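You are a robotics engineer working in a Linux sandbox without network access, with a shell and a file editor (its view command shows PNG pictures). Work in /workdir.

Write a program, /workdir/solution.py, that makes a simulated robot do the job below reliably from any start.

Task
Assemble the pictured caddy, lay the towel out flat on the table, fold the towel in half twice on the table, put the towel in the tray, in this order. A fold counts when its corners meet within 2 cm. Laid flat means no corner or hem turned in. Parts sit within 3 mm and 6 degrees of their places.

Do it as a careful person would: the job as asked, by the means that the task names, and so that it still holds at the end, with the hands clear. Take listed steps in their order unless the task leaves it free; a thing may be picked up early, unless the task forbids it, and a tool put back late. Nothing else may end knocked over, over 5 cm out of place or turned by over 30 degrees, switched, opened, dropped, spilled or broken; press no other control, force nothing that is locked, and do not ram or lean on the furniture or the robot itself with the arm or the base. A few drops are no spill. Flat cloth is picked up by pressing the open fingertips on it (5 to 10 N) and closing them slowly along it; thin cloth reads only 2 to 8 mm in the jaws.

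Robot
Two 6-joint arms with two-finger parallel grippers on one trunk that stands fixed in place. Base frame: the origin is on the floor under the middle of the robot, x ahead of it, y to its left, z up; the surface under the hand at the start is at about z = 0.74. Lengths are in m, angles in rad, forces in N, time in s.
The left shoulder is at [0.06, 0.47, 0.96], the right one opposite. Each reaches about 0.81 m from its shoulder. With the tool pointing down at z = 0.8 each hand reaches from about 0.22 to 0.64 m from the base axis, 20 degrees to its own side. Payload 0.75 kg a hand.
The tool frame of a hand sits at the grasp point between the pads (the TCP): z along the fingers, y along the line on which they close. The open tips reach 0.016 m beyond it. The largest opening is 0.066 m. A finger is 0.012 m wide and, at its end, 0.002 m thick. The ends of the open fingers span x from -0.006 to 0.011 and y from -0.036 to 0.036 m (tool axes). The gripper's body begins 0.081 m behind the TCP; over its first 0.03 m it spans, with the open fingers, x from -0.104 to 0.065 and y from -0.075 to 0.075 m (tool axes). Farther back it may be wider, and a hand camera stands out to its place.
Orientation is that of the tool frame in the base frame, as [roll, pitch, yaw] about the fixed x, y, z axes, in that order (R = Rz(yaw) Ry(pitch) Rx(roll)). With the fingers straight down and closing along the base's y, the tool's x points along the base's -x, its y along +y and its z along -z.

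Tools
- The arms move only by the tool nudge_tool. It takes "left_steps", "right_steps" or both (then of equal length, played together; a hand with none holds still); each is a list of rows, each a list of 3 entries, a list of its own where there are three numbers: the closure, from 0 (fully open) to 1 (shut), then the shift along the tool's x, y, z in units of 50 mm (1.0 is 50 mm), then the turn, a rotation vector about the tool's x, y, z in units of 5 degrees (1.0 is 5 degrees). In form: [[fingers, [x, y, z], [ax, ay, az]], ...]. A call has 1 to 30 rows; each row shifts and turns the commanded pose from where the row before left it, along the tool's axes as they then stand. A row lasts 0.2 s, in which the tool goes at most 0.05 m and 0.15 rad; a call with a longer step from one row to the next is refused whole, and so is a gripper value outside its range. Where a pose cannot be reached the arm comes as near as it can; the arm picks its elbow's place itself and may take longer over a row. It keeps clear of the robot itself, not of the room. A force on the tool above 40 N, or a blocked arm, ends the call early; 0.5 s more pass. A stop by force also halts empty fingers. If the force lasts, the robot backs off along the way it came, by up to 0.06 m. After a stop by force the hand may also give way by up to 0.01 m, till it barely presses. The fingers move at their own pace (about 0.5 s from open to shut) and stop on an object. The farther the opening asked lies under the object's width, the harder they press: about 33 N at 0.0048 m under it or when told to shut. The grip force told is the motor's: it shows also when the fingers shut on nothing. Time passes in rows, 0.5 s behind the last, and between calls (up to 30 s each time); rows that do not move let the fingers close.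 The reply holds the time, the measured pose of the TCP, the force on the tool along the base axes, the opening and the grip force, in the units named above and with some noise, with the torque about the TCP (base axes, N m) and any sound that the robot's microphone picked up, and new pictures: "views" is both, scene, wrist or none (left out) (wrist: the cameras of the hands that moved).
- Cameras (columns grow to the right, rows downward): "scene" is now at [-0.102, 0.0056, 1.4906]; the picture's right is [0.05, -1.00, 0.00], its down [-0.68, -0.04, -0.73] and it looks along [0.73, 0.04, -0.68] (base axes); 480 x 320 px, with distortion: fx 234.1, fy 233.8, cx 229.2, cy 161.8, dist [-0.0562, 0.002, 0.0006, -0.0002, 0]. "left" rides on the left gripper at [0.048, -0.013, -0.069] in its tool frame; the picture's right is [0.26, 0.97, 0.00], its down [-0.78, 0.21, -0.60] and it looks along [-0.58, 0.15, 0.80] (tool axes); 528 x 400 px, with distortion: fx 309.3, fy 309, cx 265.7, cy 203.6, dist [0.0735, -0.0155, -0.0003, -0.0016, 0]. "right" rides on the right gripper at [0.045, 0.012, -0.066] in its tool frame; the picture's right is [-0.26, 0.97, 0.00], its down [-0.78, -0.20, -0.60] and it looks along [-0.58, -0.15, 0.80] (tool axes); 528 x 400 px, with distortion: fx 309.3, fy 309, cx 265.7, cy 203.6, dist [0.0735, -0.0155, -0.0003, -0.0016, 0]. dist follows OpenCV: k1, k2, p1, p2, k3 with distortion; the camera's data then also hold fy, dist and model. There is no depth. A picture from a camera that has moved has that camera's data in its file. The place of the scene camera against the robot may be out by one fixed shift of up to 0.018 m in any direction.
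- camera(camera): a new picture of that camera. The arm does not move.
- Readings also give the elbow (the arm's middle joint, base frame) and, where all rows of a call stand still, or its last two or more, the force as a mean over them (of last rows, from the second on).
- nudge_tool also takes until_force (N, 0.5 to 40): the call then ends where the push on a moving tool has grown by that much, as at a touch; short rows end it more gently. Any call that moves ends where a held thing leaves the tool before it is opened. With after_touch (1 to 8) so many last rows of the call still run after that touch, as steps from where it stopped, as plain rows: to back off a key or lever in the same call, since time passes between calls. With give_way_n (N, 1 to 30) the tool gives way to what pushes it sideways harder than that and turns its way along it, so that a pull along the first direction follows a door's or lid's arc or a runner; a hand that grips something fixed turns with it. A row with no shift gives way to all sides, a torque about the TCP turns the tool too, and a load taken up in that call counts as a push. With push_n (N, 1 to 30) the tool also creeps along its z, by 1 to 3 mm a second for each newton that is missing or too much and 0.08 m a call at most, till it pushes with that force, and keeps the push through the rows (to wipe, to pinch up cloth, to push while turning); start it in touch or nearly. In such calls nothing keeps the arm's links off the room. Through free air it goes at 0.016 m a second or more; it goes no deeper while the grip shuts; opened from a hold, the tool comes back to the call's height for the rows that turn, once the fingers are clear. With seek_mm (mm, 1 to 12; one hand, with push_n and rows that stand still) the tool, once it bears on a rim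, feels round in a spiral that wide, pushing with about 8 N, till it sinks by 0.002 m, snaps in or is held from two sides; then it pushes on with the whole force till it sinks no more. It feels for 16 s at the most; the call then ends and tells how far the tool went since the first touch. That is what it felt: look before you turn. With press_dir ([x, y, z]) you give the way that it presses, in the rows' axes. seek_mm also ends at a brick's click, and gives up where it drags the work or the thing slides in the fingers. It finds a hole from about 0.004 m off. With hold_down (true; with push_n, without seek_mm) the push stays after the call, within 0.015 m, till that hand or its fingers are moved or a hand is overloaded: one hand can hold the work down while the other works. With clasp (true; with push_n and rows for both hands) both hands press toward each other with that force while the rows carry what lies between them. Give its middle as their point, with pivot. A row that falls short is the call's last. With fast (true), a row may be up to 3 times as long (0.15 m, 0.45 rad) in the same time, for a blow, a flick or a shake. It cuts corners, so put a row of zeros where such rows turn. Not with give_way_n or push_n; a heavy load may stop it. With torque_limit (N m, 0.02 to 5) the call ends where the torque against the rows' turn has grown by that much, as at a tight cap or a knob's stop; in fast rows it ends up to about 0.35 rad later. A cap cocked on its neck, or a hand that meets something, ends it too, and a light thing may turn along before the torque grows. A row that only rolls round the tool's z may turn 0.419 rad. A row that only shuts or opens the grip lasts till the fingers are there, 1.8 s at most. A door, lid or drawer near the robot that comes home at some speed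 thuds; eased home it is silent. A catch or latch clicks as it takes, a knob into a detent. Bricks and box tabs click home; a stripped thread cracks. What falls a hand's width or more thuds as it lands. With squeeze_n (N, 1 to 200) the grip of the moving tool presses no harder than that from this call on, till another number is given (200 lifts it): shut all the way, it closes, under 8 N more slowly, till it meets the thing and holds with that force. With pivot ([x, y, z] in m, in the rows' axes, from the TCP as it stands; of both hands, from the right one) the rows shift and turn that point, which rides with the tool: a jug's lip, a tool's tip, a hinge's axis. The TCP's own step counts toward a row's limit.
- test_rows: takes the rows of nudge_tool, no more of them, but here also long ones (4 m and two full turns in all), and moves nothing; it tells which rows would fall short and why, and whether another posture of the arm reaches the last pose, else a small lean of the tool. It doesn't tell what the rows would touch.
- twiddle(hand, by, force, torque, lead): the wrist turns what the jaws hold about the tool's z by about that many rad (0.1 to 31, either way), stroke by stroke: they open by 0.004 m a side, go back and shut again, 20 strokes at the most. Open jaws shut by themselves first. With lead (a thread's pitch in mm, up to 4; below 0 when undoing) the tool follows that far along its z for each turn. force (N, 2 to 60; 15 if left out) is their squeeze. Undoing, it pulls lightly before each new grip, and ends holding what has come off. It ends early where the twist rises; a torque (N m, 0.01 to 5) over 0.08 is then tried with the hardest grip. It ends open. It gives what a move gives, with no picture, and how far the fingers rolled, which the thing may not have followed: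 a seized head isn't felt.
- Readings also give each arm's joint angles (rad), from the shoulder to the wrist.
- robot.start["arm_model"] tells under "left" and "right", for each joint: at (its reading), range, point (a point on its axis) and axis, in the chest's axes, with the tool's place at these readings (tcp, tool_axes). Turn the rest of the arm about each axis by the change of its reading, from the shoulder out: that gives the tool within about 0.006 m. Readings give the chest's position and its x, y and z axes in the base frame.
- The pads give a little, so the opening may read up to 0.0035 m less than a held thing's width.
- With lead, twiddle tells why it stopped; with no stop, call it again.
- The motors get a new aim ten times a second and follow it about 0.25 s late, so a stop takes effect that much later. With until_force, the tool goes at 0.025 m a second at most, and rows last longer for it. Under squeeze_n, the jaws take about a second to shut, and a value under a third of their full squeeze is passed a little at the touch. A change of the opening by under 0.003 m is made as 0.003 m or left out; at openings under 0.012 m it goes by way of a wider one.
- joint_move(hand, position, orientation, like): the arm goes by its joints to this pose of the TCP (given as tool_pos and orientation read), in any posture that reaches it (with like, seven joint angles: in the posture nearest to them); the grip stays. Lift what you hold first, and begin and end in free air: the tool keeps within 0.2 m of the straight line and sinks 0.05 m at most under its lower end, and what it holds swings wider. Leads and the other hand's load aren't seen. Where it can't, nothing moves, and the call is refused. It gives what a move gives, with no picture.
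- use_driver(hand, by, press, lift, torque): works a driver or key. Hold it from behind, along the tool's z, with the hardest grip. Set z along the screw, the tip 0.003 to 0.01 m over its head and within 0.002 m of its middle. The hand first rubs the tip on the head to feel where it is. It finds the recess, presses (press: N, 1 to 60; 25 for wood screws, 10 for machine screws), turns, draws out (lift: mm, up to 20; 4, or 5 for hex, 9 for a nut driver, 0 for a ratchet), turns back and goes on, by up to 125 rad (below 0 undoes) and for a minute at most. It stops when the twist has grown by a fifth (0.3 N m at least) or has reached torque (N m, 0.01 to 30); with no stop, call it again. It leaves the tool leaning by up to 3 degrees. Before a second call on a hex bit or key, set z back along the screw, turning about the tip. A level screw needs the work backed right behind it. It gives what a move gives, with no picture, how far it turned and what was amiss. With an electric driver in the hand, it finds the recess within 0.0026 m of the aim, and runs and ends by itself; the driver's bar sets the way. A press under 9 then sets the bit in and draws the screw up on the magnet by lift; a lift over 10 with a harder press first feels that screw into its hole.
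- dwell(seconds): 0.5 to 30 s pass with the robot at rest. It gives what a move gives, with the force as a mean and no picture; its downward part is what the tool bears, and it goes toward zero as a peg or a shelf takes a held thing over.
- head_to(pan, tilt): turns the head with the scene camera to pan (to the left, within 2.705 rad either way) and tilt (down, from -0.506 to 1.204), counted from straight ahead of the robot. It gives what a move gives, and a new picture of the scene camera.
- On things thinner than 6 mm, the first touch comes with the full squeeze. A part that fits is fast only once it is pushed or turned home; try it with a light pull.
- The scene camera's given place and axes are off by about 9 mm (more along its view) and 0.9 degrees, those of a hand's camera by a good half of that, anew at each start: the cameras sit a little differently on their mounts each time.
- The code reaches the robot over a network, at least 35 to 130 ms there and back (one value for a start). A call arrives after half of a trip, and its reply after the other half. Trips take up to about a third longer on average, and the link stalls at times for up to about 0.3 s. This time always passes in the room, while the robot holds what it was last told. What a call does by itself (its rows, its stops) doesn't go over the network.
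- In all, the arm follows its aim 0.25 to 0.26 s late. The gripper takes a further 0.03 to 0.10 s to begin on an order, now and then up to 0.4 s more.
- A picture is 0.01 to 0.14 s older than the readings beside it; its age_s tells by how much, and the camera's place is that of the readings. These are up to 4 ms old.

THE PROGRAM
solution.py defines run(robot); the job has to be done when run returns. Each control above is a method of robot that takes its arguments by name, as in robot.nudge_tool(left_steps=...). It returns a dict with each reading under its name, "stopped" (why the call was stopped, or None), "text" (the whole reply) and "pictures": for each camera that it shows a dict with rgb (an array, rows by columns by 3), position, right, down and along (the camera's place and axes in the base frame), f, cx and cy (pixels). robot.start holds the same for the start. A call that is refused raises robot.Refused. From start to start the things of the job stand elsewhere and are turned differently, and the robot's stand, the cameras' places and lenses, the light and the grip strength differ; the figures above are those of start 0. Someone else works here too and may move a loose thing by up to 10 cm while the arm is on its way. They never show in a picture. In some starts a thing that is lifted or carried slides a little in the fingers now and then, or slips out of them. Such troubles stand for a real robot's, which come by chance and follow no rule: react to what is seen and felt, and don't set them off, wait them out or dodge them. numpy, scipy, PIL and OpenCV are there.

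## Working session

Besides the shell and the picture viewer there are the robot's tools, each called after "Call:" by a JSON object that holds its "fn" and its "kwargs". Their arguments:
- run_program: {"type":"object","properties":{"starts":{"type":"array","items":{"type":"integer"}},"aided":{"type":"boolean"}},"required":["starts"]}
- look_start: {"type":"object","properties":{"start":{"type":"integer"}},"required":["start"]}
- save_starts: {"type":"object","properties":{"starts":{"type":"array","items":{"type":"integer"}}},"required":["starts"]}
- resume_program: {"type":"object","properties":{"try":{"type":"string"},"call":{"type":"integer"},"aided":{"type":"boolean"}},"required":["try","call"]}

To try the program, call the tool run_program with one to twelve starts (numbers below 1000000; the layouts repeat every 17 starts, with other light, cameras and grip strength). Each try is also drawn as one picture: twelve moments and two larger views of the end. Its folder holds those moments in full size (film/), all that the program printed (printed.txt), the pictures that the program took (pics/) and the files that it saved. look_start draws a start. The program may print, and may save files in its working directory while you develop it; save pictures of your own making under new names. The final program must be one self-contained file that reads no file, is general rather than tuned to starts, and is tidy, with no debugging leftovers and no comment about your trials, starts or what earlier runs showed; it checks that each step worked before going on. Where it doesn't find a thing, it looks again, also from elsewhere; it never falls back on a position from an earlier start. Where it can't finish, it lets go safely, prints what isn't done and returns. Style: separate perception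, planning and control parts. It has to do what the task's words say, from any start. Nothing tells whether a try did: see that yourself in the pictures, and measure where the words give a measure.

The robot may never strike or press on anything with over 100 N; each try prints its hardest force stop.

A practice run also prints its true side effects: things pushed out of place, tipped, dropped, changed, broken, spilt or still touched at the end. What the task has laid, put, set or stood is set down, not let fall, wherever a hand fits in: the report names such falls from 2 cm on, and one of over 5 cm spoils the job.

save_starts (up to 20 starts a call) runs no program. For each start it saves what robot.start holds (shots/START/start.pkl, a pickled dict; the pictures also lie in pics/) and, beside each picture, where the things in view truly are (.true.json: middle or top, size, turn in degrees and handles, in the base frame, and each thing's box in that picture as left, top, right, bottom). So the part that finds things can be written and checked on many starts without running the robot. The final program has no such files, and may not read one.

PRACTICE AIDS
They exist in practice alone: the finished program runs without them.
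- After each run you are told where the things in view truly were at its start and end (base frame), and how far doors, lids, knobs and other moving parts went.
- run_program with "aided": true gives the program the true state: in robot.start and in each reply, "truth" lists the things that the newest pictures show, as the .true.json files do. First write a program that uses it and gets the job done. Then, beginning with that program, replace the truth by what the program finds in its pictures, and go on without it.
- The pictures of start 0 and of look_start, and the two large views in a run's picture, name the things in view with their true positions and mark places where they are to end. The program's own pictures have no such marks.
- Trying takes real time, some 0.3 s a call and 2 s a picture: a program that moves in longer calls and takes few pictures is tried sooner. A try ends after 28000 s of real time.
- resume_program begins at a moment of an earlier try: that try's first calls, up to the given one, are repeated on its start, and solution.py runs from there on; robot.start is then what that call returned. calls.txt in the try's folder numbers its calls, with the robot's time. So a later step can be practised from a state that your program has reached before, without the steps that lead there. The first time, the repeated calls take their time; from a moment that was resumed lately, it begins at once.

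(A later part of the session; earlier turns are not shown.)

```bash
cd /workdir; cat src/42_cloth.py src/32_lane.py src/50_task.py; cat dev/exp/w8.py dev/tw.py dev/wrap.py dev/ex.py
```

```text
# ======================================================================================
# Control: handling cloth
# ======================================================================================

PINCH_FORCE = 7.0
WIPE = 0.025            # how far the fingers wipe over an edge that they let go of
FRICTION_READING = 4.5  # what the joints' friction adds to the reading of a downward push

# How a pinch at an edge is made: the opening, how far the outer finger stands on the cloth, the tilt
# that lowers that finger, the way that the hand goes as it shuts, and the least that the jaws then read.
Bite = collections.namedtuple("Bite", "opening outer tilt sweep thinnest")
PLEAT = Bite(0.03, 0.005, 0.0, 0.0, 0.001)
DEEP_PLEAT = Bite(0.04, 0.012, 0.0, 0.0, 0.001)
ONE_EDGE = Bite(0.03, -0.006, 0.02, 0.0, 0.001)
TWO_EDGES = Bite(0.032, -0.006, 0.1, 0.024, 0.001)
FOUR_EDGES = Bite(0.04, -0.006, 0.16, 0.028, 0.0035)


def press_down(rig, poses, opening, force=PINCH_FORCE):
    """Sets the fingers of some arms down at their poses, till each bears on the table with a force."""
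    motions = []
    for arm, tool in poses.items():
        motion = arm.plan().line(shifted(tool, 0.025 * UP), opening=opening).line(shifted(tool, 0.002 * UP), 0.04)
        motions.append(motion.wait(1, press=force + 3).wait(1))
    for _ in range(4):
        rig.play(*motions)
        readings = {motion.arm: motion.arm.read("mean force") for motion in motions}
        missing = {arm: force + FRICTION_READING - push[2] for arm, push in readings.items() if length(push) < 20}
        motions = [arm.plan().wait(1, press=arm.press + 0.7 * lack).wait(1) for arm, lack in missing.items() if lack > 1.5]
        if not motions:
            return


def sweeping(arm, tool, opening, press):
    """A motion that shuts the fingers of a tilted hand so that the higher one stays where it presses
    on the cloth, while the lower one sweeps over the table and turns the edge up against it."""
    side, tilt = np.sign(tool[2, 1]), abs(tool[2, 1])
    arm.opening = width = arm.width
    start, motion = arm.tool, arm.plan().wait(1, press=press)
    pivot, axis = apply(start, [0, side * width / 2, FINGER_TIP]), unit(np.cross(side * tool[:3, 1], UP))
    for gap in np.linspace(width, 0, int(width / 0.005) + 2)[1:]:
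        more = tilt * opening * (1 / max(gap, opening / 2) - 1 / max(width, opening / 2))
        rotation = turn(more * axis) @ start[:3, :3]
        motion.line(pose(rotation, pivot - rotation @ [0, side * gap / 2, FINGER_TIP]), rows=1, opening=gap)
    return motion


def pinch(rig, poses, bite):
    """Presses the open fingers of some arms down astride an edge of the cloth, shuts them slowly
    and eases off. Cloth that slides on the fingers meanwhile ends a call, which is then taken up again."""
    opening, sweep = bite.opening, bite.sweep
    press_down(rig, poses, opening)
    presses = {arm: arm.press for arm in poses}
    for _ in range(4 if sweep else 0):
        with contextlib.suppress(Stopped):
            if sweeps := [sweeping(arm, tool, opening, presses[arm]) for arm, tool in poses.items() if arm.width > 0.012]:
                rig.play(*sweeps)
            break
    rig.grip(list(poses), 0.0, 1 if sweep else 4)
    lifted = {arm: shifted(arm.tool, 0.012 * UP) for arm in poses}
    for _ in range(2):
        with contextlib.suppress(Stopped):
            return rig.play(*[arm.plan().wait(1, press=0).line(tool, 0.06) for arm, tool in lifted.items()])


def carry(rig, routes, speed=0.15, rotations=None, rows=None, **options):
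    """Takes the fingertips of some arms through their routes' places, in step. `rotations` lists
    for an arm the tool's rotation at each place, and `rows` the length of each leg. Fails if cloth
    is lost on the way."""
    motions, holding = [arm.plan() for arm in routes], [arm for arm in routes if arm.holds]
    for leg, places in enumerate(zip(*routes.values())):
        wanted = [rotations[arm][leg] if rotations else pointing_down(upright_yaw(arm.tool)) for arm in routes]
        seconds = max(max(length(place - fingertips(motion.tool)) / speed, motion.turn_to(place, rotation) / 0.7)
                      for motion, place, rotation in zip(motions, places, wanted))
        for motion, place, rotation in zip(motions, places, wanted):
            motion.carry(place, rows[leg] if rows else int(seconds / ROW_TIME) + 1, rotation)
    views = rig.play(*motions, **options)
    if not all(arm.holds for arm in holding):
        raise Failure("the towel slipped out of the fingers")
    return views


def release(rig, arms, opening=0.03):
    """Opens the fingers and draws them up."""
    rig.grip(arms, opening, 1)
    shift_hands(rig, arms, 0.06 * UP)


def shift_hands(rig, arms, shift, speed=0.15):
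    carry(rig, {arm: [arm.tips + shift] for arm in arms}, speed, {arm: [arm.tool[:3, :3]] for arm in arms})


def wiping(arm, way, level):
    """A motion that wipes by some way just above a level, pats that and leaves it."""
    start, rotation = point(arm.tips, level + 0.005), arm.tool[:3, :3]
    motion = arm.plan().carry(start, 1, rotation).carry(start + way, 3, rotation).shift(-0.004 * UP, rows=1)
    return motion.wait(1, press=4).wait(1).wait(1, press=0).carry(start + way / 2 + 0.05 * UP, 2, rotation)


def smooth_out(rig, arms, outward, level):
    """Lets go of an edge so that the fingers lay down what has stood up between them."""
    rig.grip(arms, 0.014, 1)
    ways = {arm: next((way for way in (WIPE, 0.018, 0.01) if feasible(wiping, arm, way * outward, level)), 0.0) for arm in arms}
    with contextlib.suppress(Stopped):
        rig.play(*[wiping(arm, way * outward, level) for arm, way in ways.items()])


def drag(rig, paths, rotations):
    """Slides cloth over what it lies on, with the shut fingers of some arms pressed on it.
    The paths list a place for each row."""
    starts = {arm: arm.model.tool(arm.plan().reach(path[0], rotations[arm])) for arm, path in paths.items()}
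    rig.play(*[arm.plan().goto(shifted(tool, 0.05 * UP), opening=0.0) for arm, tool in starts.items()])
    press_down(rig, starts, 0.0, 4.0)
    motions = []
    for arm, path in paths.items():
        motion, sunk = arm.plan(), arm.tips[2] - path[0][2]
        for place in path[1:]:
            joints = reaching(arm.model, place + sunk * UP, rotations[arm], motion.steps[-1][0])
            motion.add([motion.steps[-1][0] if joints is None else joints])
        motions.append(motion.wait(1, press=0))
    rig.play(*motions)
    release(rig, list(paths), 0.0)
    rig.grip(list(paths), OPENING, 1)
# ======================================================================================
# Planning: where on the table the towel is worked on
# ======================================================================================

class Lane:
    """The free table left of the tray. Its frame lies on the table's near edge and on the lane's
    right border; places in it are given as (ahead, across, height)."""

    def __init__(self, near_edge, left_edge, tray):
        corner = crossing((near_edge.place[:2], near_edge.pose()[:2, 1]), (left_edge.place[:2], left_edge.pose()[:2, 1]))
        table = pose(rot_z(near_edge.yaw - np.pi), point(corner, TABLE))
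        free = -apply(inverse(table) @ tray.pose(), TRAY.solids[0])[:, 1].max()
        self.width = min(free - 0.03, max(0.505, corner[1] - 0.02))
        self.frame = table @ pose(position=(0, -self.width, 0))
        self.yaw = bearing(self.frame[:3, 0])
        self.chart = Chart((corner[0] - 0.04, corner[1] - 0.95), (corner[0] + 0.7, corner[1] + 0.04), 0.002)

    def at(self, ahead, across, height=0.0):
        return apply(self.frame, [ahead, across, height])

    def local(self, place):
        return apply(inverse(self.frame), point(place, TABLE))[:2]


def wheeling(start, end, steps=4):
    """Pairs of places that lead from one pair to another as if both hands held a rod."""
    start, end = np.array(start), np.array(end)
    arm, angle = (start[0] - start[1]) / 2, wrap(bearing(end[0] - end[1]) - bearing(start[0] - start[1]))
    between = [(1 - share) * start.mean(0) + share * end.mean(0) + np.outer([1, -1], rot_z(share * angle) @ arm)
               for share in np.arange(1, steps) / steps]
    return between + [end]
# ======================================================================================
# The task: getting to know the robot and the table
# ======================================================================================

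def own_places(body, places):
    """Places on the table as seen from a body that stands on it."""
    return (places[..., :2] - body.place[:2]) @ rot_z(body.yaw)[:2, :2]


class Workplace:
    """What is known about the table, and the means to learn it."""

    def __init__(self, rig):
        self.rig = rig
        self.tray = self.near_edge = self.left_edge = self.leaflet = None
        rig.left.model.floor = rig.right.model.floor = self.floor

    def rest(self, *arms, **changes):
        away = [arm for arm in arms if np.abs(arm.joints - resting_posture(arm.side)).max() > 0.1]
        if away:
            self.rig.play(*[arm.plan().swing(resting_posture(arm.side), 0.3, **changes) for arm in away])

    def covers(self, places):
        """Whether these places lie within the table's edges."""
        near, left = (own_places(edge, places)[..., 0] for edge in (self.near_edge, self.left_edge))
        return (near < -0.004) & (left < -0.007)

    def bare(self, places, margin=0.004):
        """Whether these places lie on the table, and by a margin beside the tray."""
        return self.covers(places) & ~self.in_tray(places, -margin)

    def in_tray(self, places, margin=0.0):
        return (np.abs(own_places(self.tray, places)) < TRAY_SIZE[:2] / 2 - margin).all(-1)

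    def floor(self, places):
        """The heights that are safely above the table and the tray."""
        return TABLE + (TRAY_SIZE[2] + 0.004 if self.in_tray(places, -0.05).any() else 0.012)

    def follow_tray(self, view):
        """Finds the tray anew if a view shows that it has been moved."""
        with contextlib.suppress(Failure):
            tray = spot_tray([view])
            fit([view], [tray], [8, 5, 3, 2])
            if tray.support > 0.6 and (length(tray.place - self.tray.place) > 0.008 or abs(wrap(tray.yaw - self.tray.yaw)) > 0.05):
                self.tray = tray

    def survey(self, arm, targets, low, high, count):
        postures = survey_postures(arm.model, arm.camera.pose(), targets, low, high, count)
        views = [self.rig.play(arm.plan().swing(q), look=True)[0] for q in shortest_tour(arm.joints, postures)]
        self.rest(arm)
        return views

    def calibrate(self):
        """Learns the errors of both arms and all cameras, and where the fixed things stand."""
        self.rig.aim_head()
        for count in (9, 11, 13):
            with contextlib.suppress(Failure):
                return self.try_calibration(count)
        raise Failure("the tray and the table's edges were not found")

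    def try_calibration(self, count):
        """Fits the fingers, the tray and the table's edges to so many views of each hand."""
        rig, fingers = self.rig, []
        models = rig.left.model, rig.right.model
        unknowns = [unknown for model in models for unknown in model.unknowns]
        for unknown in unknowns + [rig.camera.mount]:
            unknown.value[:] = 0
        for arm in (rig.left, rig.right):
            view = arm.look()
            fingers += [Finger(view, 1), Finger(view, -1)]
            fit([view], fingers[-2:], [40, 30, 20, 12, 6, 4, 3], calibrate=[arm.model.mount])
        self.rest(rig.left, rig.right)
        overview = rig.look()
        self.tray = tray = spot_tray([overview])
        near, left = spot_table_edges([overview])
        middle, corner = tray.place, np.array([near.place[0] + 0.05, left.place[1] - 0.05, TABLE])
        views = self.survey(rig.left, [middle + [0, 0.03, 0], corner, middle + [-0.08, 0.08, 0]],
                            (0.22, middle[1] + 0.05, 0.99), (0.6, 0.45, 1.2), count)
        views += self.survey(rig.right, [middle, middle + [-0.08, -0.25, 0], middle + [-0.05, -0.12, 0]],
                             (0.25, middle[1] - 0.45, 0.99), (0.6, middle[1] + 0.05, 1.2), count)
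        fit(views, [tray], [48, 40, 28], calibrate=[u for model in models for u in (model.offsets, model.stand)])
        fit(views, [tray] + fingers, [18, 10, 6], calibrate=unknowns)
        fit(views, [near, left], [36, 24, 16])
        fit(views, [tray, near, left] + fingers, [14, 9, 6, 4, 3, 2, 2], calibrate=unknowns)
        landmarks = [body.fixed() for body in (tray, near, left)]
        scan([overview], landmarks, rig.camera.mount, 20)
        fit([overview], landmarks, [3, 2, 2], calibrate=[rig.camera.mount])
        self.landmarks = landmarks
        if min(body.support for body in (tray, near, left)) < 0.65 or min(body.support for body in landmarks) < 0.45:
            raise Failure("the views do not agree")
        self.near_edge, self.left_edge, self.leaflet = near, left, spot_leaflet(overview)
@guarded
def run(robot):
    global SWING_IN,FIRST_BITE
    LIMIT[1]=2700
    rig,w=setup(robot); S=Spreading(w); F=Folding(w); L,R=F.arms
    SWING_IN=w.number in (12,14,16,18,22,25,27); FIRST_BITE=PLEAT if w.number in (12,13,16,20,22,27) else ONE_EDGE; note('variant',SWING_IN,FIRST_BITE)
    for attempt in range(3):
        o=S.lay_flat(attempt>0); spread('FLAT')
        try:
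            sheet=F.fold_twice(o)
            over(F,L,sheet.corners.mean(0),[-.03,0,.26])
            F.put_in_tray(sheet); w.rest(L,R); corners(w,'tray'); spread('TRAY'); note('  local',mm(apply(inverse(w.tray.pose()),truec())))
            over(F,R,w.tray.place,[-.06,-.03,.32]); over(F,R,w.tray.place,[0,-.2,.2]); w.rest(L,R); return
        except Failure as f: report(f); F.let_go(); spread('LOST')
def truec(): return apply(W.toMine,W.rig.robot.truth['towel']['own_corners']) if 'towel' in W.rig.robot.truth else np.zeros((4,3))
def _pinched(r,rig,poses,bite):
    rig.look(); c=truec()
    for a,T in poses.items():
        a.look(); d=c-a.tips; k=np.linalg.norm(d,axis=1).argmin()
        note('  pinch #',rig.robot.n,a.side[0],mm(bite[:2]),'at',mm(fingertips(T)[:2]),'ax',round(np.degrees(bearing(T[:3,1]))),'lean',round(np.degrees(np.arccos(min(1,-T[2,2])))),'w',a.width,'c',k,mm(d[k]),[mm(x) for j,x in enumerate(d) if j!=k and length(x)<.06])
after(globals(),'pinch',_pinched)
after(Sheet,'__init__',lambda r,s,o:o.area>.03 and s.flaw<.035 and note('  sheet',mm(s.sides),'yaw',round(np.degrees(s.yaw)),'flaw',mm(s.flaw),'blunt',mm([t.bluntness for t in s.tips]),'ang',[round(np.degrees(t.angle)) for t in s.tips],'area',round(o.area/TOWEL_LENGTH/TOWEL_WIDTH,2)))
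after(Hem,'__init__',lambda r,s,o,y:s.length>.3 and note('  hem',mm(s.length),'wav',mm(s.waviness),[round(np.degrees(t.angle)) for t in s.tips],s.neat,'area',round(o.area/TOWEL_LENGTH/TOWEL_WIDTH,2)))
after(globals(),'uppermost_peak',lambda r,*a:note('  left peak on top #',W.rig.robot.n,r))
after(TowelHands,'survey',lambda r,s:corners(W,'survey',False))
after(Spreading,'trail',lambda r,s:(corners(W,'trail',False),r and note('  tail',mm(s.lane.local(r[0].place)),'dist',mm(length(r[0].place-s.left.tips[:2])),'angle',round(np.degrees(r[0].angle)))))
after(Spreading,'lay_diagonal',lambda r,s,m:corners(W,'diagonal',False))
after(Spreading,'upper_peak',lambda r,s,o:note('  peak',mm(r.place),round(np.degrees(r.angle))))
after(Spreading,'free_corner',lambda r,s,o:note('  free',mm(r[0].place),round(np.degrees(r[0].angle)),round(r[0].roughness*1000,1)))
def report(f): note('RETRY #',W.rig.robot.n,f,'<-',' '.join(x.name for x in traceback.extract_tb(f.__traceback__) if x.name!='new'))
after(Spreading,'fling_flat',lambda r,s,x:note('MOVE fling',mm(x)))
after(Spreading,'turn_hem_in',lambda r,s,x:note('MOVE turn',mm(x)))
_so=smooth_out
def smooth_out(rig,arms,out,level):
    corners(W,'  before wipe'); note('   tips',[mm(a.tips-[0,0,TABLE]) for a in arms]); _so(rig,arms,out,level)
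def spread(tag):
    c=truec(); D=np.linalg.norm(c[:,None]-c[None],axis=2); note(tag,'#',W.rig.robot.n,'t',round(W.rig.reading['t']),pairs(),W.rig.robot.truth.get('towel',{}).get('lies_open'))
after(TowelHands,'slide_corner',lambda r,s,a,c:note('MOVE slide',a.side,mm(s.lane.local(c))))
after(Spreading,'fetch',lambda r,s,o:note('MOVE fetch'))
after(Spreading,'hang',lambda r,s:note('  hang',mm([r,s.span]),s.left.read('ft_force').round().tolist()))
after(Outline,'far_corners',lambda r,s,g,y:([a.look() for a in (W.rig.left,W.rig.right)],note('  far #',W.rig.robot.n,mm(r),'guess',mm(g),'true',mm(truec()[:,:2]))))
after(Workplace,'follow_tray',lambda r,s,v:(s.tray is not getattr(s,'old',s.tray) and note('TRAY MOVED',s.tray.place,s.old.place),setattr(s,'old',s.tray)))
after(Folding,'advance',lambda r,s,sh,step,size:spread('DONE '+step.__name__))
def pairs():
    c=truec(); return {f'{i}{j}':mm([length(c[i,:2]-c[j,:2]),length(c[i]-c[j])]) for i in range(4) for j in range(i) if length(c[i]-c[j])<.12}
import pickle, time, traceback, os
np.set_printoptions(precision=4,suppress=True,linewidth=200)
def note(*a):
    with open('notes.txt','a') as f: print(*a,file=f)
LIMIT=[1e9,1e9]; T0=time.time()
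class Log:
    def __init__(s,robot):
        s.r=robot; s.Refused=robot.Refused; s.start=robot.start; s.n=0; s.truth={}; s.f=open('log.pkl','wb'); s.put('start',{},robot.start)
    def put(s,n,k,r):
        pickle.dump((n,k,r),s.f); s.f.flush()
        for t in r.get('truth',[]): s.truth[t['name']]=t
    def __getattr__(s,n):
        def f(**k):
            t=time.time(); r=getattr(s.r,n)(**k); r['wall']=time.time()-t; s.n+=1; s.put(n,k,r)
            if r.get('t',0)>LIMIT[0] or time.time()-T0>LIMIT[1]: raise RuntimeError('time limit')
            if r.get('stopped'): note('  stop #',s.n,r['stopped'][:70])
            return r
        return f
def guarded(fn):
    def run(robot):
        cv2.setNumThreads(1); t=time.time()
        try: fn(Log(robot))
        except Exception as e: note(traceback.format_exc()); print('EXC',repr(e)[:100])
        note('wall',round(time.time()-t),'cpu',round(time.process_time()))
    return run
def unknowns_of(rig): return rig.left.model.unknowns+rig.right.model.unknowns+[rig.camera.mount]
def save_state(w,key):
    rig=w.rig; pickle.dump(([u.value for u in unknowns_of(rig)],[b.pose() for b in (w.tray,w.near_edge,w.left_edge)],w.toMine,rig.camera.seat,rig.camera.wood),open(key,'wb'))
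def load_state(w,key):
    rig=w.rig; vals,poses,w.toMine,rig.camera.seat,rig.camera.wood=pickle.load(open(key,'rb'))
    for u,v in zip(unknowns_of(rig),vals): u.value[:]=v
    w.tray,w.near_edge,w.left_edge=[Body(s,p) for s,p in zip((TRAY,TABLE_EDGE,TABLE_EDGE),poses)]
def setup(robot,fresh=False):
    global W
    num=os.getcwd().split('start')[-1]; key='/workdir/dev/cache/h%s.pkl'%num; k0='/workdir/dev/cache/start_%s.pkl'%num; now=robot.start
    if now['t']>0: robot.start=pickle.load(open(k0,'rb'))
    else: pickle.dump(now,open(k0,'wb'))
    rig=Rig(robot); W=w=Workplace(rig); rig.reading.update(now); w.number=int(num)
    for a in (rig.left,rig.right): a.opening=0. if a.read('gripper_force')>3 or a.width<.001 else min(a.width+.0003,OPENING)
    if os.path.exists(key) and not fresh:
        if now['t']==0: rig.aim_head(); w.rest(rig.left,rig.right)
        load_state(w,key); w.leaflet=Body(LEAFLET,pickle.load(open(key+'l','rb'))) if os.path.exists(key+'l') else spot_leaflet(rig.look())
    else:
        w.calibrate(); note('cal',[round(b.support,2) for b in (w.tray,w.near_edge,w.left_edge)])
        R=rot_z(w.near_edge.yaw-np.pi); w.toMine=np.eye(4); t=robot.truth.get('tray') or robot.truth.get('towel tray')
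        if t: w.toMine=pose(R,w.tray.place-R@point(t.get('centre') or t['top'],TABLE))
        save_state(w,key); pickle.dump(w.leaflet.pose(),open(key+'l','wb'))
    return rig,w
def corners(w,tag='',look=True):
    if 'towel' not in w.rig.robot.truth: return note(tag,'#',w.rig.robot.n)
    if look: w.rig.look()
    t=w.rig.robot.truth['towel']; c=apply(w.toMine,t['own_corners'])
    note(tag,'#',w.rig.robot.n,'t',round(w.rig.reading['t']),((c-[0,0,TABLE])*1000).round().astype(int).tolist(),'open',t.get('lies_open'),'top',t['top_z'])
    return c
def after(owner,name,fn):
    old=owner[name] if isinstance(owner,dict) else getattr(owner,name)
    def new(*a,**k):
        r=old(*a,**k); fn(r,*a,**k); return r
    if isinstance(owner,dict): owner[name]=new
    else: setattr(owner,name,new)
mm=lambda x:np.round(np.array(x)*1000).astype(int).tolist()
def tc(w): w.rig.look(); return apply(w.toMine,w.rig.robot.truth['towel']['own_corners'])
def slide(rig,moves,z,press=0,speed=.04):
    ms=[]; P={}
    for a,(p,q,ax) in moves.items():
        P[a]=T=pinch_pose(a.model,[(cost,p,way) for cost,way in swerves(ax,1.2)],TABLE+z)
        ms.append(a.plan().goto(shifted(T,.04*UP),opening=0.0).line(T,.05).wait(1,press=press).wait(1))
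    rig.play(*ms)
    note('   down',[(mm(a.tips-[0,0,TABLE]),float(a.read('mean force')[2])) for a in moves])
    rig.play(*[a.plan().line(shifted(P[a],point(q-p,0)),speed) for a,(p,q,ax) in moves.items()])
    note('   end',[(mm(a.tips-[0,0,TABLE]),float(a.read('ft_force')[2])) for a in moves])
    rig.play(*[a.plan().wait(1,press=0).shift(.06*UP,opening=.03) for a in moves])
def peek(a,target,off,roll=None):
    for r in ([roll] if roll is not None else [0,.5,-.5,1,-1,1.5,-1.5,2,-2]):
        T=gaze(a.camera.pose(),target+off,target,r)
        if comfortable(a.model.solve(T)): return a.rig.play(a.plan().goto(T,opening=a.opening and OPENING),look=True)[0]
    note('no peek')
```

```bash
cd /workdir; cat src/24_cloth.py src/30_planning.py
```

```text
# ======================================================================================
# Perception: the towel
# ======================================================================================

CLOTH = TABLE + 0.002  # height of flat cloth
TOWEL_LENGTH, TOWEL_WIDTH = 0.468, 0.33


def redness(view):
    """Above 0 on the towel's red checks, however the light is tinted."""
    return view.tones[..., 0] - view.tones[..., 1] * WHITE[0] / WHITE[1] - 0.14


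def clothness(view, chart, bare):
    """0 on the wood, 1 on the towel, whose red and white checks are both bluer than the wood.
    Both levels are taken from where the view shows the bare cells of a chart."""
    blue = view.tones[..., 1] / WHITE[1]
    levels, count = chart.merge([view], [blue], CLOTH)
    seen, checks = bare & (count > 0), shrunk(chart.merge([view], [redness(view)], CLOTH)[0] > 0, 1)
    cloth = levels[seen & ~checks & grown(checks & seen, round(0.008 / chart.cell))]
    cloth = max(np.median(cloth), 0.65) if len(cloth) else 1.0
    wood = levels[seen & (levels < cloth - 0.4)]
    wood = np.median(wood) if len(wood) else cloth - 0.8
    return np.clip((blue - wood) / (cloth - wood), 0, 1)


def fit_line(points):
    """A point on the best line through the points, its direction and their scatter round it."""
    middle = points.mean(0)
    _, spread, axes = np.linalg.svd(points - middle, full_matrices=False)
    return middle, axes[0] * np.sign(axes[0] @ (points[-1] - points[0])), spread[1] / np.sqrt(len(points))


def crossing(first, second):
    """Where two lines, each a point and a direction, meet."""
    steps = np.linalg.lstsq(np.column_stack([first[1], -second[1]]), second[0] - first[0], rcond=None)[0]
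    return first[0] + steps[0] * first[1]


class Tip:
    """A point of the towel's outline, with the heading from it into the cloth."""

    def __init__(self, contour, index, reach):
        sides = [contour[(index + way * np.arange(reach // 6, reach)) % len(contour)] for way in (1, -1)]
        lines = [fit_line(side) for side in sides]
        self.place = contour[index]
        self.bluntness = length(crossing(*lines) - self.place)
        if self.bluntness < 0.006:
            self.place = crossing(*lines)
        self.inward = bearing(lines[0][1] + lines[1][1])
        self.angle = float(np.arccos(np.clip(lines[0][1] @ lines[1][1], -1, 1)))
        self.roughness = max(line[2] for line in lines)

    def inside(self, depth):
        return self.place + depth * heading(self.inward)[:2]


class Outline:
    """The towel's outline on a chart of the table, as far as the views show it."""

    STEP = 0.001  # distance between the points of the contour

    def __init__(self, views, chart, table):
        """`table` tells which places lie on the table, and at which of them it is bare."""
        top, bare = table.covers(chart.xy), table.bare(chart.xy)
        share, count = chart.merge(views, [clothness(view, chart, bare) for view in views], CLOTH, least=True)
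        self.red = chart.merge(views, [redness(view) for view in views], CLOTH)[0]
        self.chart, self.known = chart, (count > 0) & bare
        checks = shrunk(self.red > 0, 1) & top
        red = grown(checks, round(0.054 / chart.cell))
        beyond_sheen = grown(shrunk(share > 0.78, round(0.002 / chart.cell)), round(0.006 / chart.cell))
        cloth = np.where(self.known, red, shrunk(red, round(0.05 / chart.cell))) & top & beyond_sheen & (share > 0.5)
        cloth |= grown(checks, 1) & grown(cloth, round(0.012 / chart.cell)) & top
        found, labels = cv2.connectedComponents(np.uint8(cloth))
        red_areas = np.bincount(labels[self.red > 0], minlength=found + 1)[1:] * chart.cell**2
        if red_areas.max() < 0.0001:
            raise Failure("the towel is not in view")
        self.mask = labels == 1 + red_areas.argmax()
        border = max(cv2.findContours(np.uint8(self.mask), cv2.RETR_EXTERNAL, cv2.CHAIN_APPROX_NONE)[0], key=len)
        border = gaussian_filter1d(np.float32(chart.places(border[:, 0])), 1.0, axis=0, mode="wrap")
        self.area = cv2.contourArea(border)
        closed = np.vstack([border, border[:1]])
        run = np.r_[0, np.cumsum(np.linalg.norm(np.diff(closed, axis=0), axis=1))]
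        self.contour = np.stack([np.interp(np.arange(0, run[-1], self.STEP), run, c) for c in closed.T], -1)
        self.sure = lookup(shrunk(np.pad(self.known, 1), 2)[1:-1, 1:-1], chart.cells(self.contour))

    def tip_at(self, index, reach=0.035):
        return Tip(self.contour, index, round(reach / self.STEP))

    def tips(self, reach=0.035, widest=2.2):
        """The points at which the outline turns outward through less than the angle `widest`."""
        count, steps = len(self.contour), round(reach / self.STEP)
        ahead, behind = (unit(np.roll(self.contour, way * steps * 2 // 3, 0) - self.contour) for way in (-1, 1))
        angles = np.arccos(np.clip((ahead * behind).sum(1), -1, 1))
        convex = lookup(self.mask, self.chart.cells(self.contour + unit(ahead + behind) * reach / 4))
        angles[~convex] = np.pi
        sharpest = angles == minimum_filter1d(angles, steps, mode="wrap")
        sure = minimum_filter1d(self.sure, steps, mode="wrap")
        return [self.tip_at(i, reach) for i in range(count) if sharpest[i] and sure[i] and angles[i] < widest]

    def tip_toward(self, outward, near=None, within=0.06):
        """The point of the outline that lies farthest along a heading, of those near a place."""
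        usable = np.ones(len(self.contour), bool)
        if near is not None:
            usable = self.sure & (np.linalg.norm(self.contour - near[:2], axis=1) < within)
        if not usable.any():
            raise Failure("the towel is not where it was seen")
        return self.tip_at(np.where(usable, self.contour @ heading(outward)[:2], -np.inf).argmax(), 0.04)

    def border(self, inner, inward):
        """Where the line through a place with the heading `inward` comes onto the cloth."""
        places = inner[:2] + np.arange(0.02, -0.07, -self.STEP / 2)[:, None] * heading(inward)[:2]
        covered = np.flatnonzero(lookup(self.mask, self.chart.cells(places)))
        return places[covered[-1]] if len(covered) else inner[:2]

    def edge(self, middle, outward, half_length, within=0.035):
        """The straight edge that faces `outward` and passes near `middle`, fitted over
        `half_length` to either side."""
        ahead, across = heading(outward)[:2], heading(outward + np.pi / 2)[:2]
        offsets = self.contour - middle[:2]
        close, points = np.abs(offsets @ ahead) < within, []
        for station in np.arange(-half_length, half_length, 0.003):
            column = np.flatnonzero(close & (np.abs(offsets @ across - station) < 0.0015))
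            if len(column) and self.sure[index := column[(offsets[column] @ ahead).argmax()]]:
                points.append(self.contour[index])
        if len(points) < 8:
            raise Failure("an edge of the towel is hidden")
        return fit_edge(np.array(points))

    def corner(self, near, outward, sideways):
        """Where the two edges that face these headings would meet if the corner lay quite flat."""
        first, second = heading(outward)[:2], heading(sideways)[:2]
        tip = self.tip_toward(bearing(first + second), near).place
        with contextlib.suppress(Failure):
            corner = crossing(self.edge(tip - 0.05 * second, outward, 0.03), self.edge(tip - 0.045 * first, sideways, 0.025))
            if length(corner - tip) < 0.025:
                return corner
        return tip

    def far_corners(self, guesses, yaw):
        """The left and right end of the edge that faces a heading; one of them may be hidden."""
        ahead, width = heading(yaw)[:2], length(guesses[0] - guesses[1])
        edge = self.edge(guesses.mean(0), yaw, width / 2 - 0.02, 0.05)
        leftward, found = edge[1] * np.sign(edge[1] @ (guesses[0] - guesses[1])), []
        for side, guess in zip((1, -1), guesses):
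            with contextlib.suppress(Failure):
                below = crossing(edge, (guess, ahead)) - 0.04 * ahead
                beside, _, _ = self.edge(below, yaw + side * np.pi / 2, 0.028, 0.05)
                end = edge[0] + (beside - edge[0]) @ leftward * leftward
                found.append(end - side * leftward * width / 2)
        if not found:
            raise Failure("the towel's far corners are hidden")
        return np.mean(found, 0) + np.outer([1, -1], leftward) * width / 2

    def stripes(self, region, angle):
        """How clearly the checks in a region run along and across a heading."""
        inner = np.float32(shrunk(self.mask, 3))
        red = self.red - cv2.GaussianBlur(self.red * inner, (0, 0), 10) / (cv2.GaussianBlur(inner, (0, 0), 10) + 1e-3)
        region, energy = np.float32(region) * inner, 0.0
        for way in (angle, angle + np.pi / 2):
            kernel, step = np.zeros((35, 35), np.float32), np.round(17 * heading(way)[1::-1]).astype(int)
            cv2.line(kernel, 17 - step, 17 + step, 1)
            along, share = (cv2.filter2D(image, -1, kernel / kernel.sum()) for image in (red * region, region))
            energy += (along[share > 0.9]**2).sum() / ((share > 0.9).sum() + 1)
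        return energy


def fit_edge(points):
    """The line through most of the points."""
    line = fit_line(points)
    for _ in range(3):
        distances = np.abs((points - line[0]) @ [line[1][1], -line[1][0]])
        line = fit_line(points[distances <= max(np.percentile(distances, 70), 0.002)])
    return line


class Sheet:
    """The towel seen as a quadrangle. Its corners are in the order near left, near right, far
    right, far left; `flaw` is the farthest that the outline lies from the quadrangle's sides."""

    def __init__(self, outline):
        contour = outline.contour
        box = cv2.boxPoints(cv2.minAreaRect(np.float32(contour))).astype(float)
        box = np.array(sorted(box, key=lambda corner: (bearing(corner - box.mean(0)) - np.pi / 2) % (2 * np.pi)))
        sides = unit(np.roll(box, -1, 0) - box)
        self.tips = [outline.tip_toward(bearing(outward)) for outward in np.roll(sides, 1, 0) - sides]
        self.corners = np.array([outline.corner(tip.place, bearing(before), bearing(-after))
                                 for tip, before, after in zip(self.tips, np.roll(sides, 1, 0), sides)])
        self.sides = np.linalg.norm(np.roll(self.corners, -1, 0) - self.corners, axis=1)
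        self.yaw = bearing(self.corners[[0, 3]].mean(0) - self.corners[[1, 2]].mean(0)) - np.pi / 2
        polygon = np.float32(self.corners * 1000)
        self.flaw = max(abs(cv2.pointPolygonTest(polygon, tuple(p * 1000), True)) for p in contour[::4]) / 1000
        self.outline = outline

    def measures(self, across, ahead, tolerance=0.028):
        """Whether it is a rectangle of about this size."""
        return np.abs(self.sides - [across, ahead] * 2).max() < tolerance and self.flaw < tolerance

    @property
    def flat(self):
        """Whether it is the whole towel, with no corner or hem turned in."""
        return (self.measures(TOWEL_LENGTH, TOWEL_WIDTH, 0.019) and (self.sides > [TOWEL_LENGTH - 0.013, TOWEL_WIDTH - 0.013] * 2).all()
                and all(abs(tip.angle - np.pi / 2) < 0.45 and tip.bluntness < 0.0115 for tip in self.tips))


class Hem:
    """The near side of a towel that is spread out somehow: its left and right corner, and how far
    it strays from a straight line between them."""

    def __init__(self, outline, yaw):
        self.tips = [outline.tip_toward(yaw + side * 2.4) for side in (1, -1)]
        self.corners = np.array([tip.place for tip in self.tips])
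        self.length = length(self.corners[0] - self.corners[1])
        across = unit(self.corners[0] - self.corners[1])
        stations, depths = ((outline.contour - self.corners[1]) @ way for way in (across, [across[1], -across[0]]))
        samples = np.arange(0.015, max(self.length - 0.01, 0.06), 0.01)
        edge = [depths.min(where=np.abs(stations - station) < 0.005, initial=0.5) for station in samples]
        self.waviness = float(np.ptp(edge - np.polyval(np.polyfit(samples, edge, 2), samples)))

    @property
    def neat(self):
        return (abs(self.length - TOWEL_LENGTH) < 0.03 and self.waviness < 0.015
                and all(abs(tip.angle - np.pi / 2) < 0.55 for tip in self.tips))


def uppermost_peak(outline, left, right):
    """Whether of two peaks of a towel that lies doubled along its diagonal the left one belongs
    to the upper layer: where the layers overlap, the checks then run along its hem."""
    way = np.sign(np.cos(left.inward))
    hems = left.inward - way * left.angle / 2, right.inward + way * right.angle / 2
    notch = crossing((left.place, heading(hems[0])[:2]), (right.place, heading(hems[1])[:2]))
    offsets = outline.chart.xy - notch
    overlap = ((offsets @ heading(hems[0] + way * np.pi / 2)[:2] > 0) & (offsets @ heading(hems[1] - way * np.pi / 2)[:2] > 0)
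               & (np.linalg.norm(offsets, axis=2) < 0.16))
    return outline.stripes(overlap, hems[0]) > outline.stripes(overlap, hems[1])
# ======================================================================================
# Planning: postures from which to look and to grasp
# ======================================================================================

def feasible(plan, *arguments):
    """Whether a planning function finds what it is asked for."""
    with contextlib.suppress(Failure):
        return plan(*arguments) is not None
    return False


def resting_posture(side):
    """Folded back over the arm's own stand, out of the scene camera's view of the work."""
    return np.array([0.45 if side == "left" else -0.6, -0.75, 1.85, 0.0, 1.75, 0.0])


def gaze(eye_in_tool, eye, target, roll):
    """A tool pose whose camera stands at `eye` and shows the target in the part of its picture
    that the fingers leave free. With roll 0 the fingers close across the base's x axis."""
    sight = unit(eye_in_tool[:3, :3] @ [0.0, -0.33, 1.0])
    start = pointing_down(roll)
    wanted = unit(np.asarray(target) - eye)
    axis = np.cross(start @ sight, wanted)
    rotation = turn(unit(axis) * np.arctan2(length(axis), start @ sight @ wanted)) @ start
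    return pose(rotation, eye - rotation @ eye_in_tool[:3, 3])


def clear_of_stand(joints):
    """Whether the fingers and the gripper keep their distance from the plate and the post under the shoulder."""
    x, y, z = apply(forward(joints), [[0, 0, -0.01], [-0.02, 0, -0.125]]).T
    plate = np.hypot(np.maximum(x - 0.067, 0), np.maximum(z + 0.177, 0))
    post = np.hypot(np.maximum(np.hypot(x, y) - 0.04, 0), np.maximum(z + 0.08, 0))
    return (np.minimum(plate, post) > [0.122, 0.157]).all()


def overhead_postures(model, eye_in_tool, target, height):
    """Two postures, rolled as far apart as is easy, that look straight down at a target."""
    postures = [model.solve(gaze(eye_in_tool, point(target, height), target, roll)) for roll in np.arange(-3, 3, 0.2)]
    postures = sorted((joints for joints in postures if comfortable(joints) and abs(joints[5]) < 1.7), key=lambda joints: joints[5])
    if not postures:
        raise Failure("no posture from which to look down")
    return [postures[0], postures[-1]]


def comfortable(joints):
    """Whether a posture exists and keeps the wrist away from its singular and end positions."""
    return (joints is not None and joints[4] > 0.3 and abs(joints[3]) < 1.5 and abs(joints[5]) < 2.7
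            and (joints[2] < 1.7 or clear_of_stand(joints)))


def survey_postures(model, eye_in_tool, targets, low, high, count):
    """Postures, as different as can be, that look at the targets from within a box."""
    random = np.random.default_rng(0)
    found = []
    for attempt in range(1500):
        which = attempt % len(targets)
        eye = random.uniform(low, high)
        sight = targets[which] - eye
        tool = gaze(eye_in_tool, eye, targets[which], random.uniform(-2.4, 2.4))
        joints = model.solve(tool)
        steep = -sight[2] > 0.6 * length(sight)
        if comfortable(joints) and abs(joints[5]) < 1.7 and steep and tool[2, 2] < -0.5:
            found.append((which, joints))
    chosen = []
    for turn_number in range(count):
        options = [q for which, q in found if which == turn_number % len(targets)] or [q for _, q in found]
        if not options:
            raise Failure("no posture from which to look")
        weights = np.array([1.5, 1.5, 1.5, 1.0, 1.0, 0.6])
        chosen.append(max(options, key=lambda q: min((length((q - c) * weights) for c in chosen), default=0)))
    return chosen


def shortest_tour(start, postures):
    """The postures in an order that always goes on to the nearest."""
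    postures, tour = list(postures), [start]
    while postures:
        tour.append(postures.pop(int(np.argmin([length(q - tour[-1]) for q in postures]))))
    return tour[1:]


FINGER_ENDS = np.array([[-0.003, 0, FINGER_TIP], [0.009, 0, FINGER_TIP]])
HOUSING = np.array([[x, y, z] for x in (-0.104, 0.065) for y in (-0.075, 0.075) for z in (-0.081, -0.111)])


def fingertips(tool):
    """The place between the fingertips, at the height of their lowest end."""
    ends = apply(tool, FINGER_ENDS)
    return point(ends.mean(0), ends[:, 2].min())


def clears(model, tool):
    """Whether the gripper's body stays above what stands on the table."""
    corners = apply(tool, HOUSING)
    return (corners[:, 2] > model.floor(corners)).all()


def stretch(joints):
    return length(links(joints)[1][1])


def upright_yaw(tool):
    """The yaw that the tool has once its fingers are swung straight down."""
    axis = np.cross(tool[:3, 2], -UP)
    return bearing(-turn(unit(axis) * np.arctan2(length(axis), -tool[2, 2])) @ tool[:3, 0])


def pinch_pose(model, options, z=TABLE, tilt=0.0, sweep=0.0, like=None, least_lean=-0.75):
    """The easiest pose with the fingertips on the level z, for one of the options (cost, place,
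    heading from the outer to the inner finger). `tilt` lowers the outer finger, `sweep` is
    the way that the hand goes as it shuts; the yaw stays within a quarter turn of `like`."""
    found = []
    for cost, place, axis in options:
        for yaw, lean in itertools.product((axis + np.pi / 2, axis - np.pi / 2), np.arange(least_lean, 0.96, 0.05)):
            if like is not None and abs(wrap(yaw - like)) > np.pi / 2:
                continue
            tipping = turn(-tilt * heading(axis + np.pi / 2))
            tool = standing(point(place, z), tipping @ pointing_down(yaw, lean, yaw))
            joints, shut = model.solve(tool), standing(point(place, z) + sweep * heading(axis), tipping @ tool[:3, :3])
            if comfortable(joints) and clears(model, tool) and all(
                    comfortable(model.solve(each)) for each in (shifted(tool, 0.04 * UP), shut, shifted(shut, -sweep * heading(axis)))):
                found.append((cost + abs(lean) + 0.15 * abs(joints[5]) + 12 * max(0, stretch(joints) - 0.57), tool))
    if not found:
        raise Failure("a place on the towel is out of reach")
    return min(found, key=lambda entry: entry[0])[1]


def standing(place, rotation):
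    """The tool pose that has the fingertips at a place."""
    return pose(rotation, place - fingertips(pose(rotation)))


def backed_off(model, tool, distance):
    """A posture from which the hand's camera sees the place of the fingertips of a pose."""
    for back in (distance, 0.75 * distance, 0.5 * distance):
        joints = model.solve(tool @ pose(position=(back / 3, 0, -back)))
        if comfortable(joints):
            return joints
    return model.solve(shifted(tool, 0.04 * UP))


def swerves(axis, widest):
    """Headings round a wanted one, each with a cost that grows with its distance from it."""
    return [(2 * abs(swerve), axis + swerve) for swerve in widest * np.linspace(-1, 1, 9)]


def reaching(model, place, rotation, near=None, relaxed=0.585):
    """A posture with the fingertips at a place, for which the tool leans outward from the given
    rotation no more than it takes to keep the wrist within `relaxed` of the shoulder. Near the
    table the hand also turns its slim side down."""
    outward, posture = bearing(place - model.shoulder[:3, 3]), None
    spare = np.clip(wrap(outward - upright_yaw(pose(rotation))), -0.6, 0.6)
    for lean in np.arange(0, 1.9, 0.02):
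        tools = (standing(place, turn(lean * heading(outward - np.pi / 2)) @ rot_z(share * spare) @ rotation)
                 for share in np.linspace(0, 1, 7))
        tool = next((tool for tool in tools if clears(model, tool)), None)
        joints = None if tool is None else model.solve(tool, near)
        if joints is not None and joints[4] > 0.2:
            posture = joints
            if stretch(joints) < relaxed:
                break
    return posture
```

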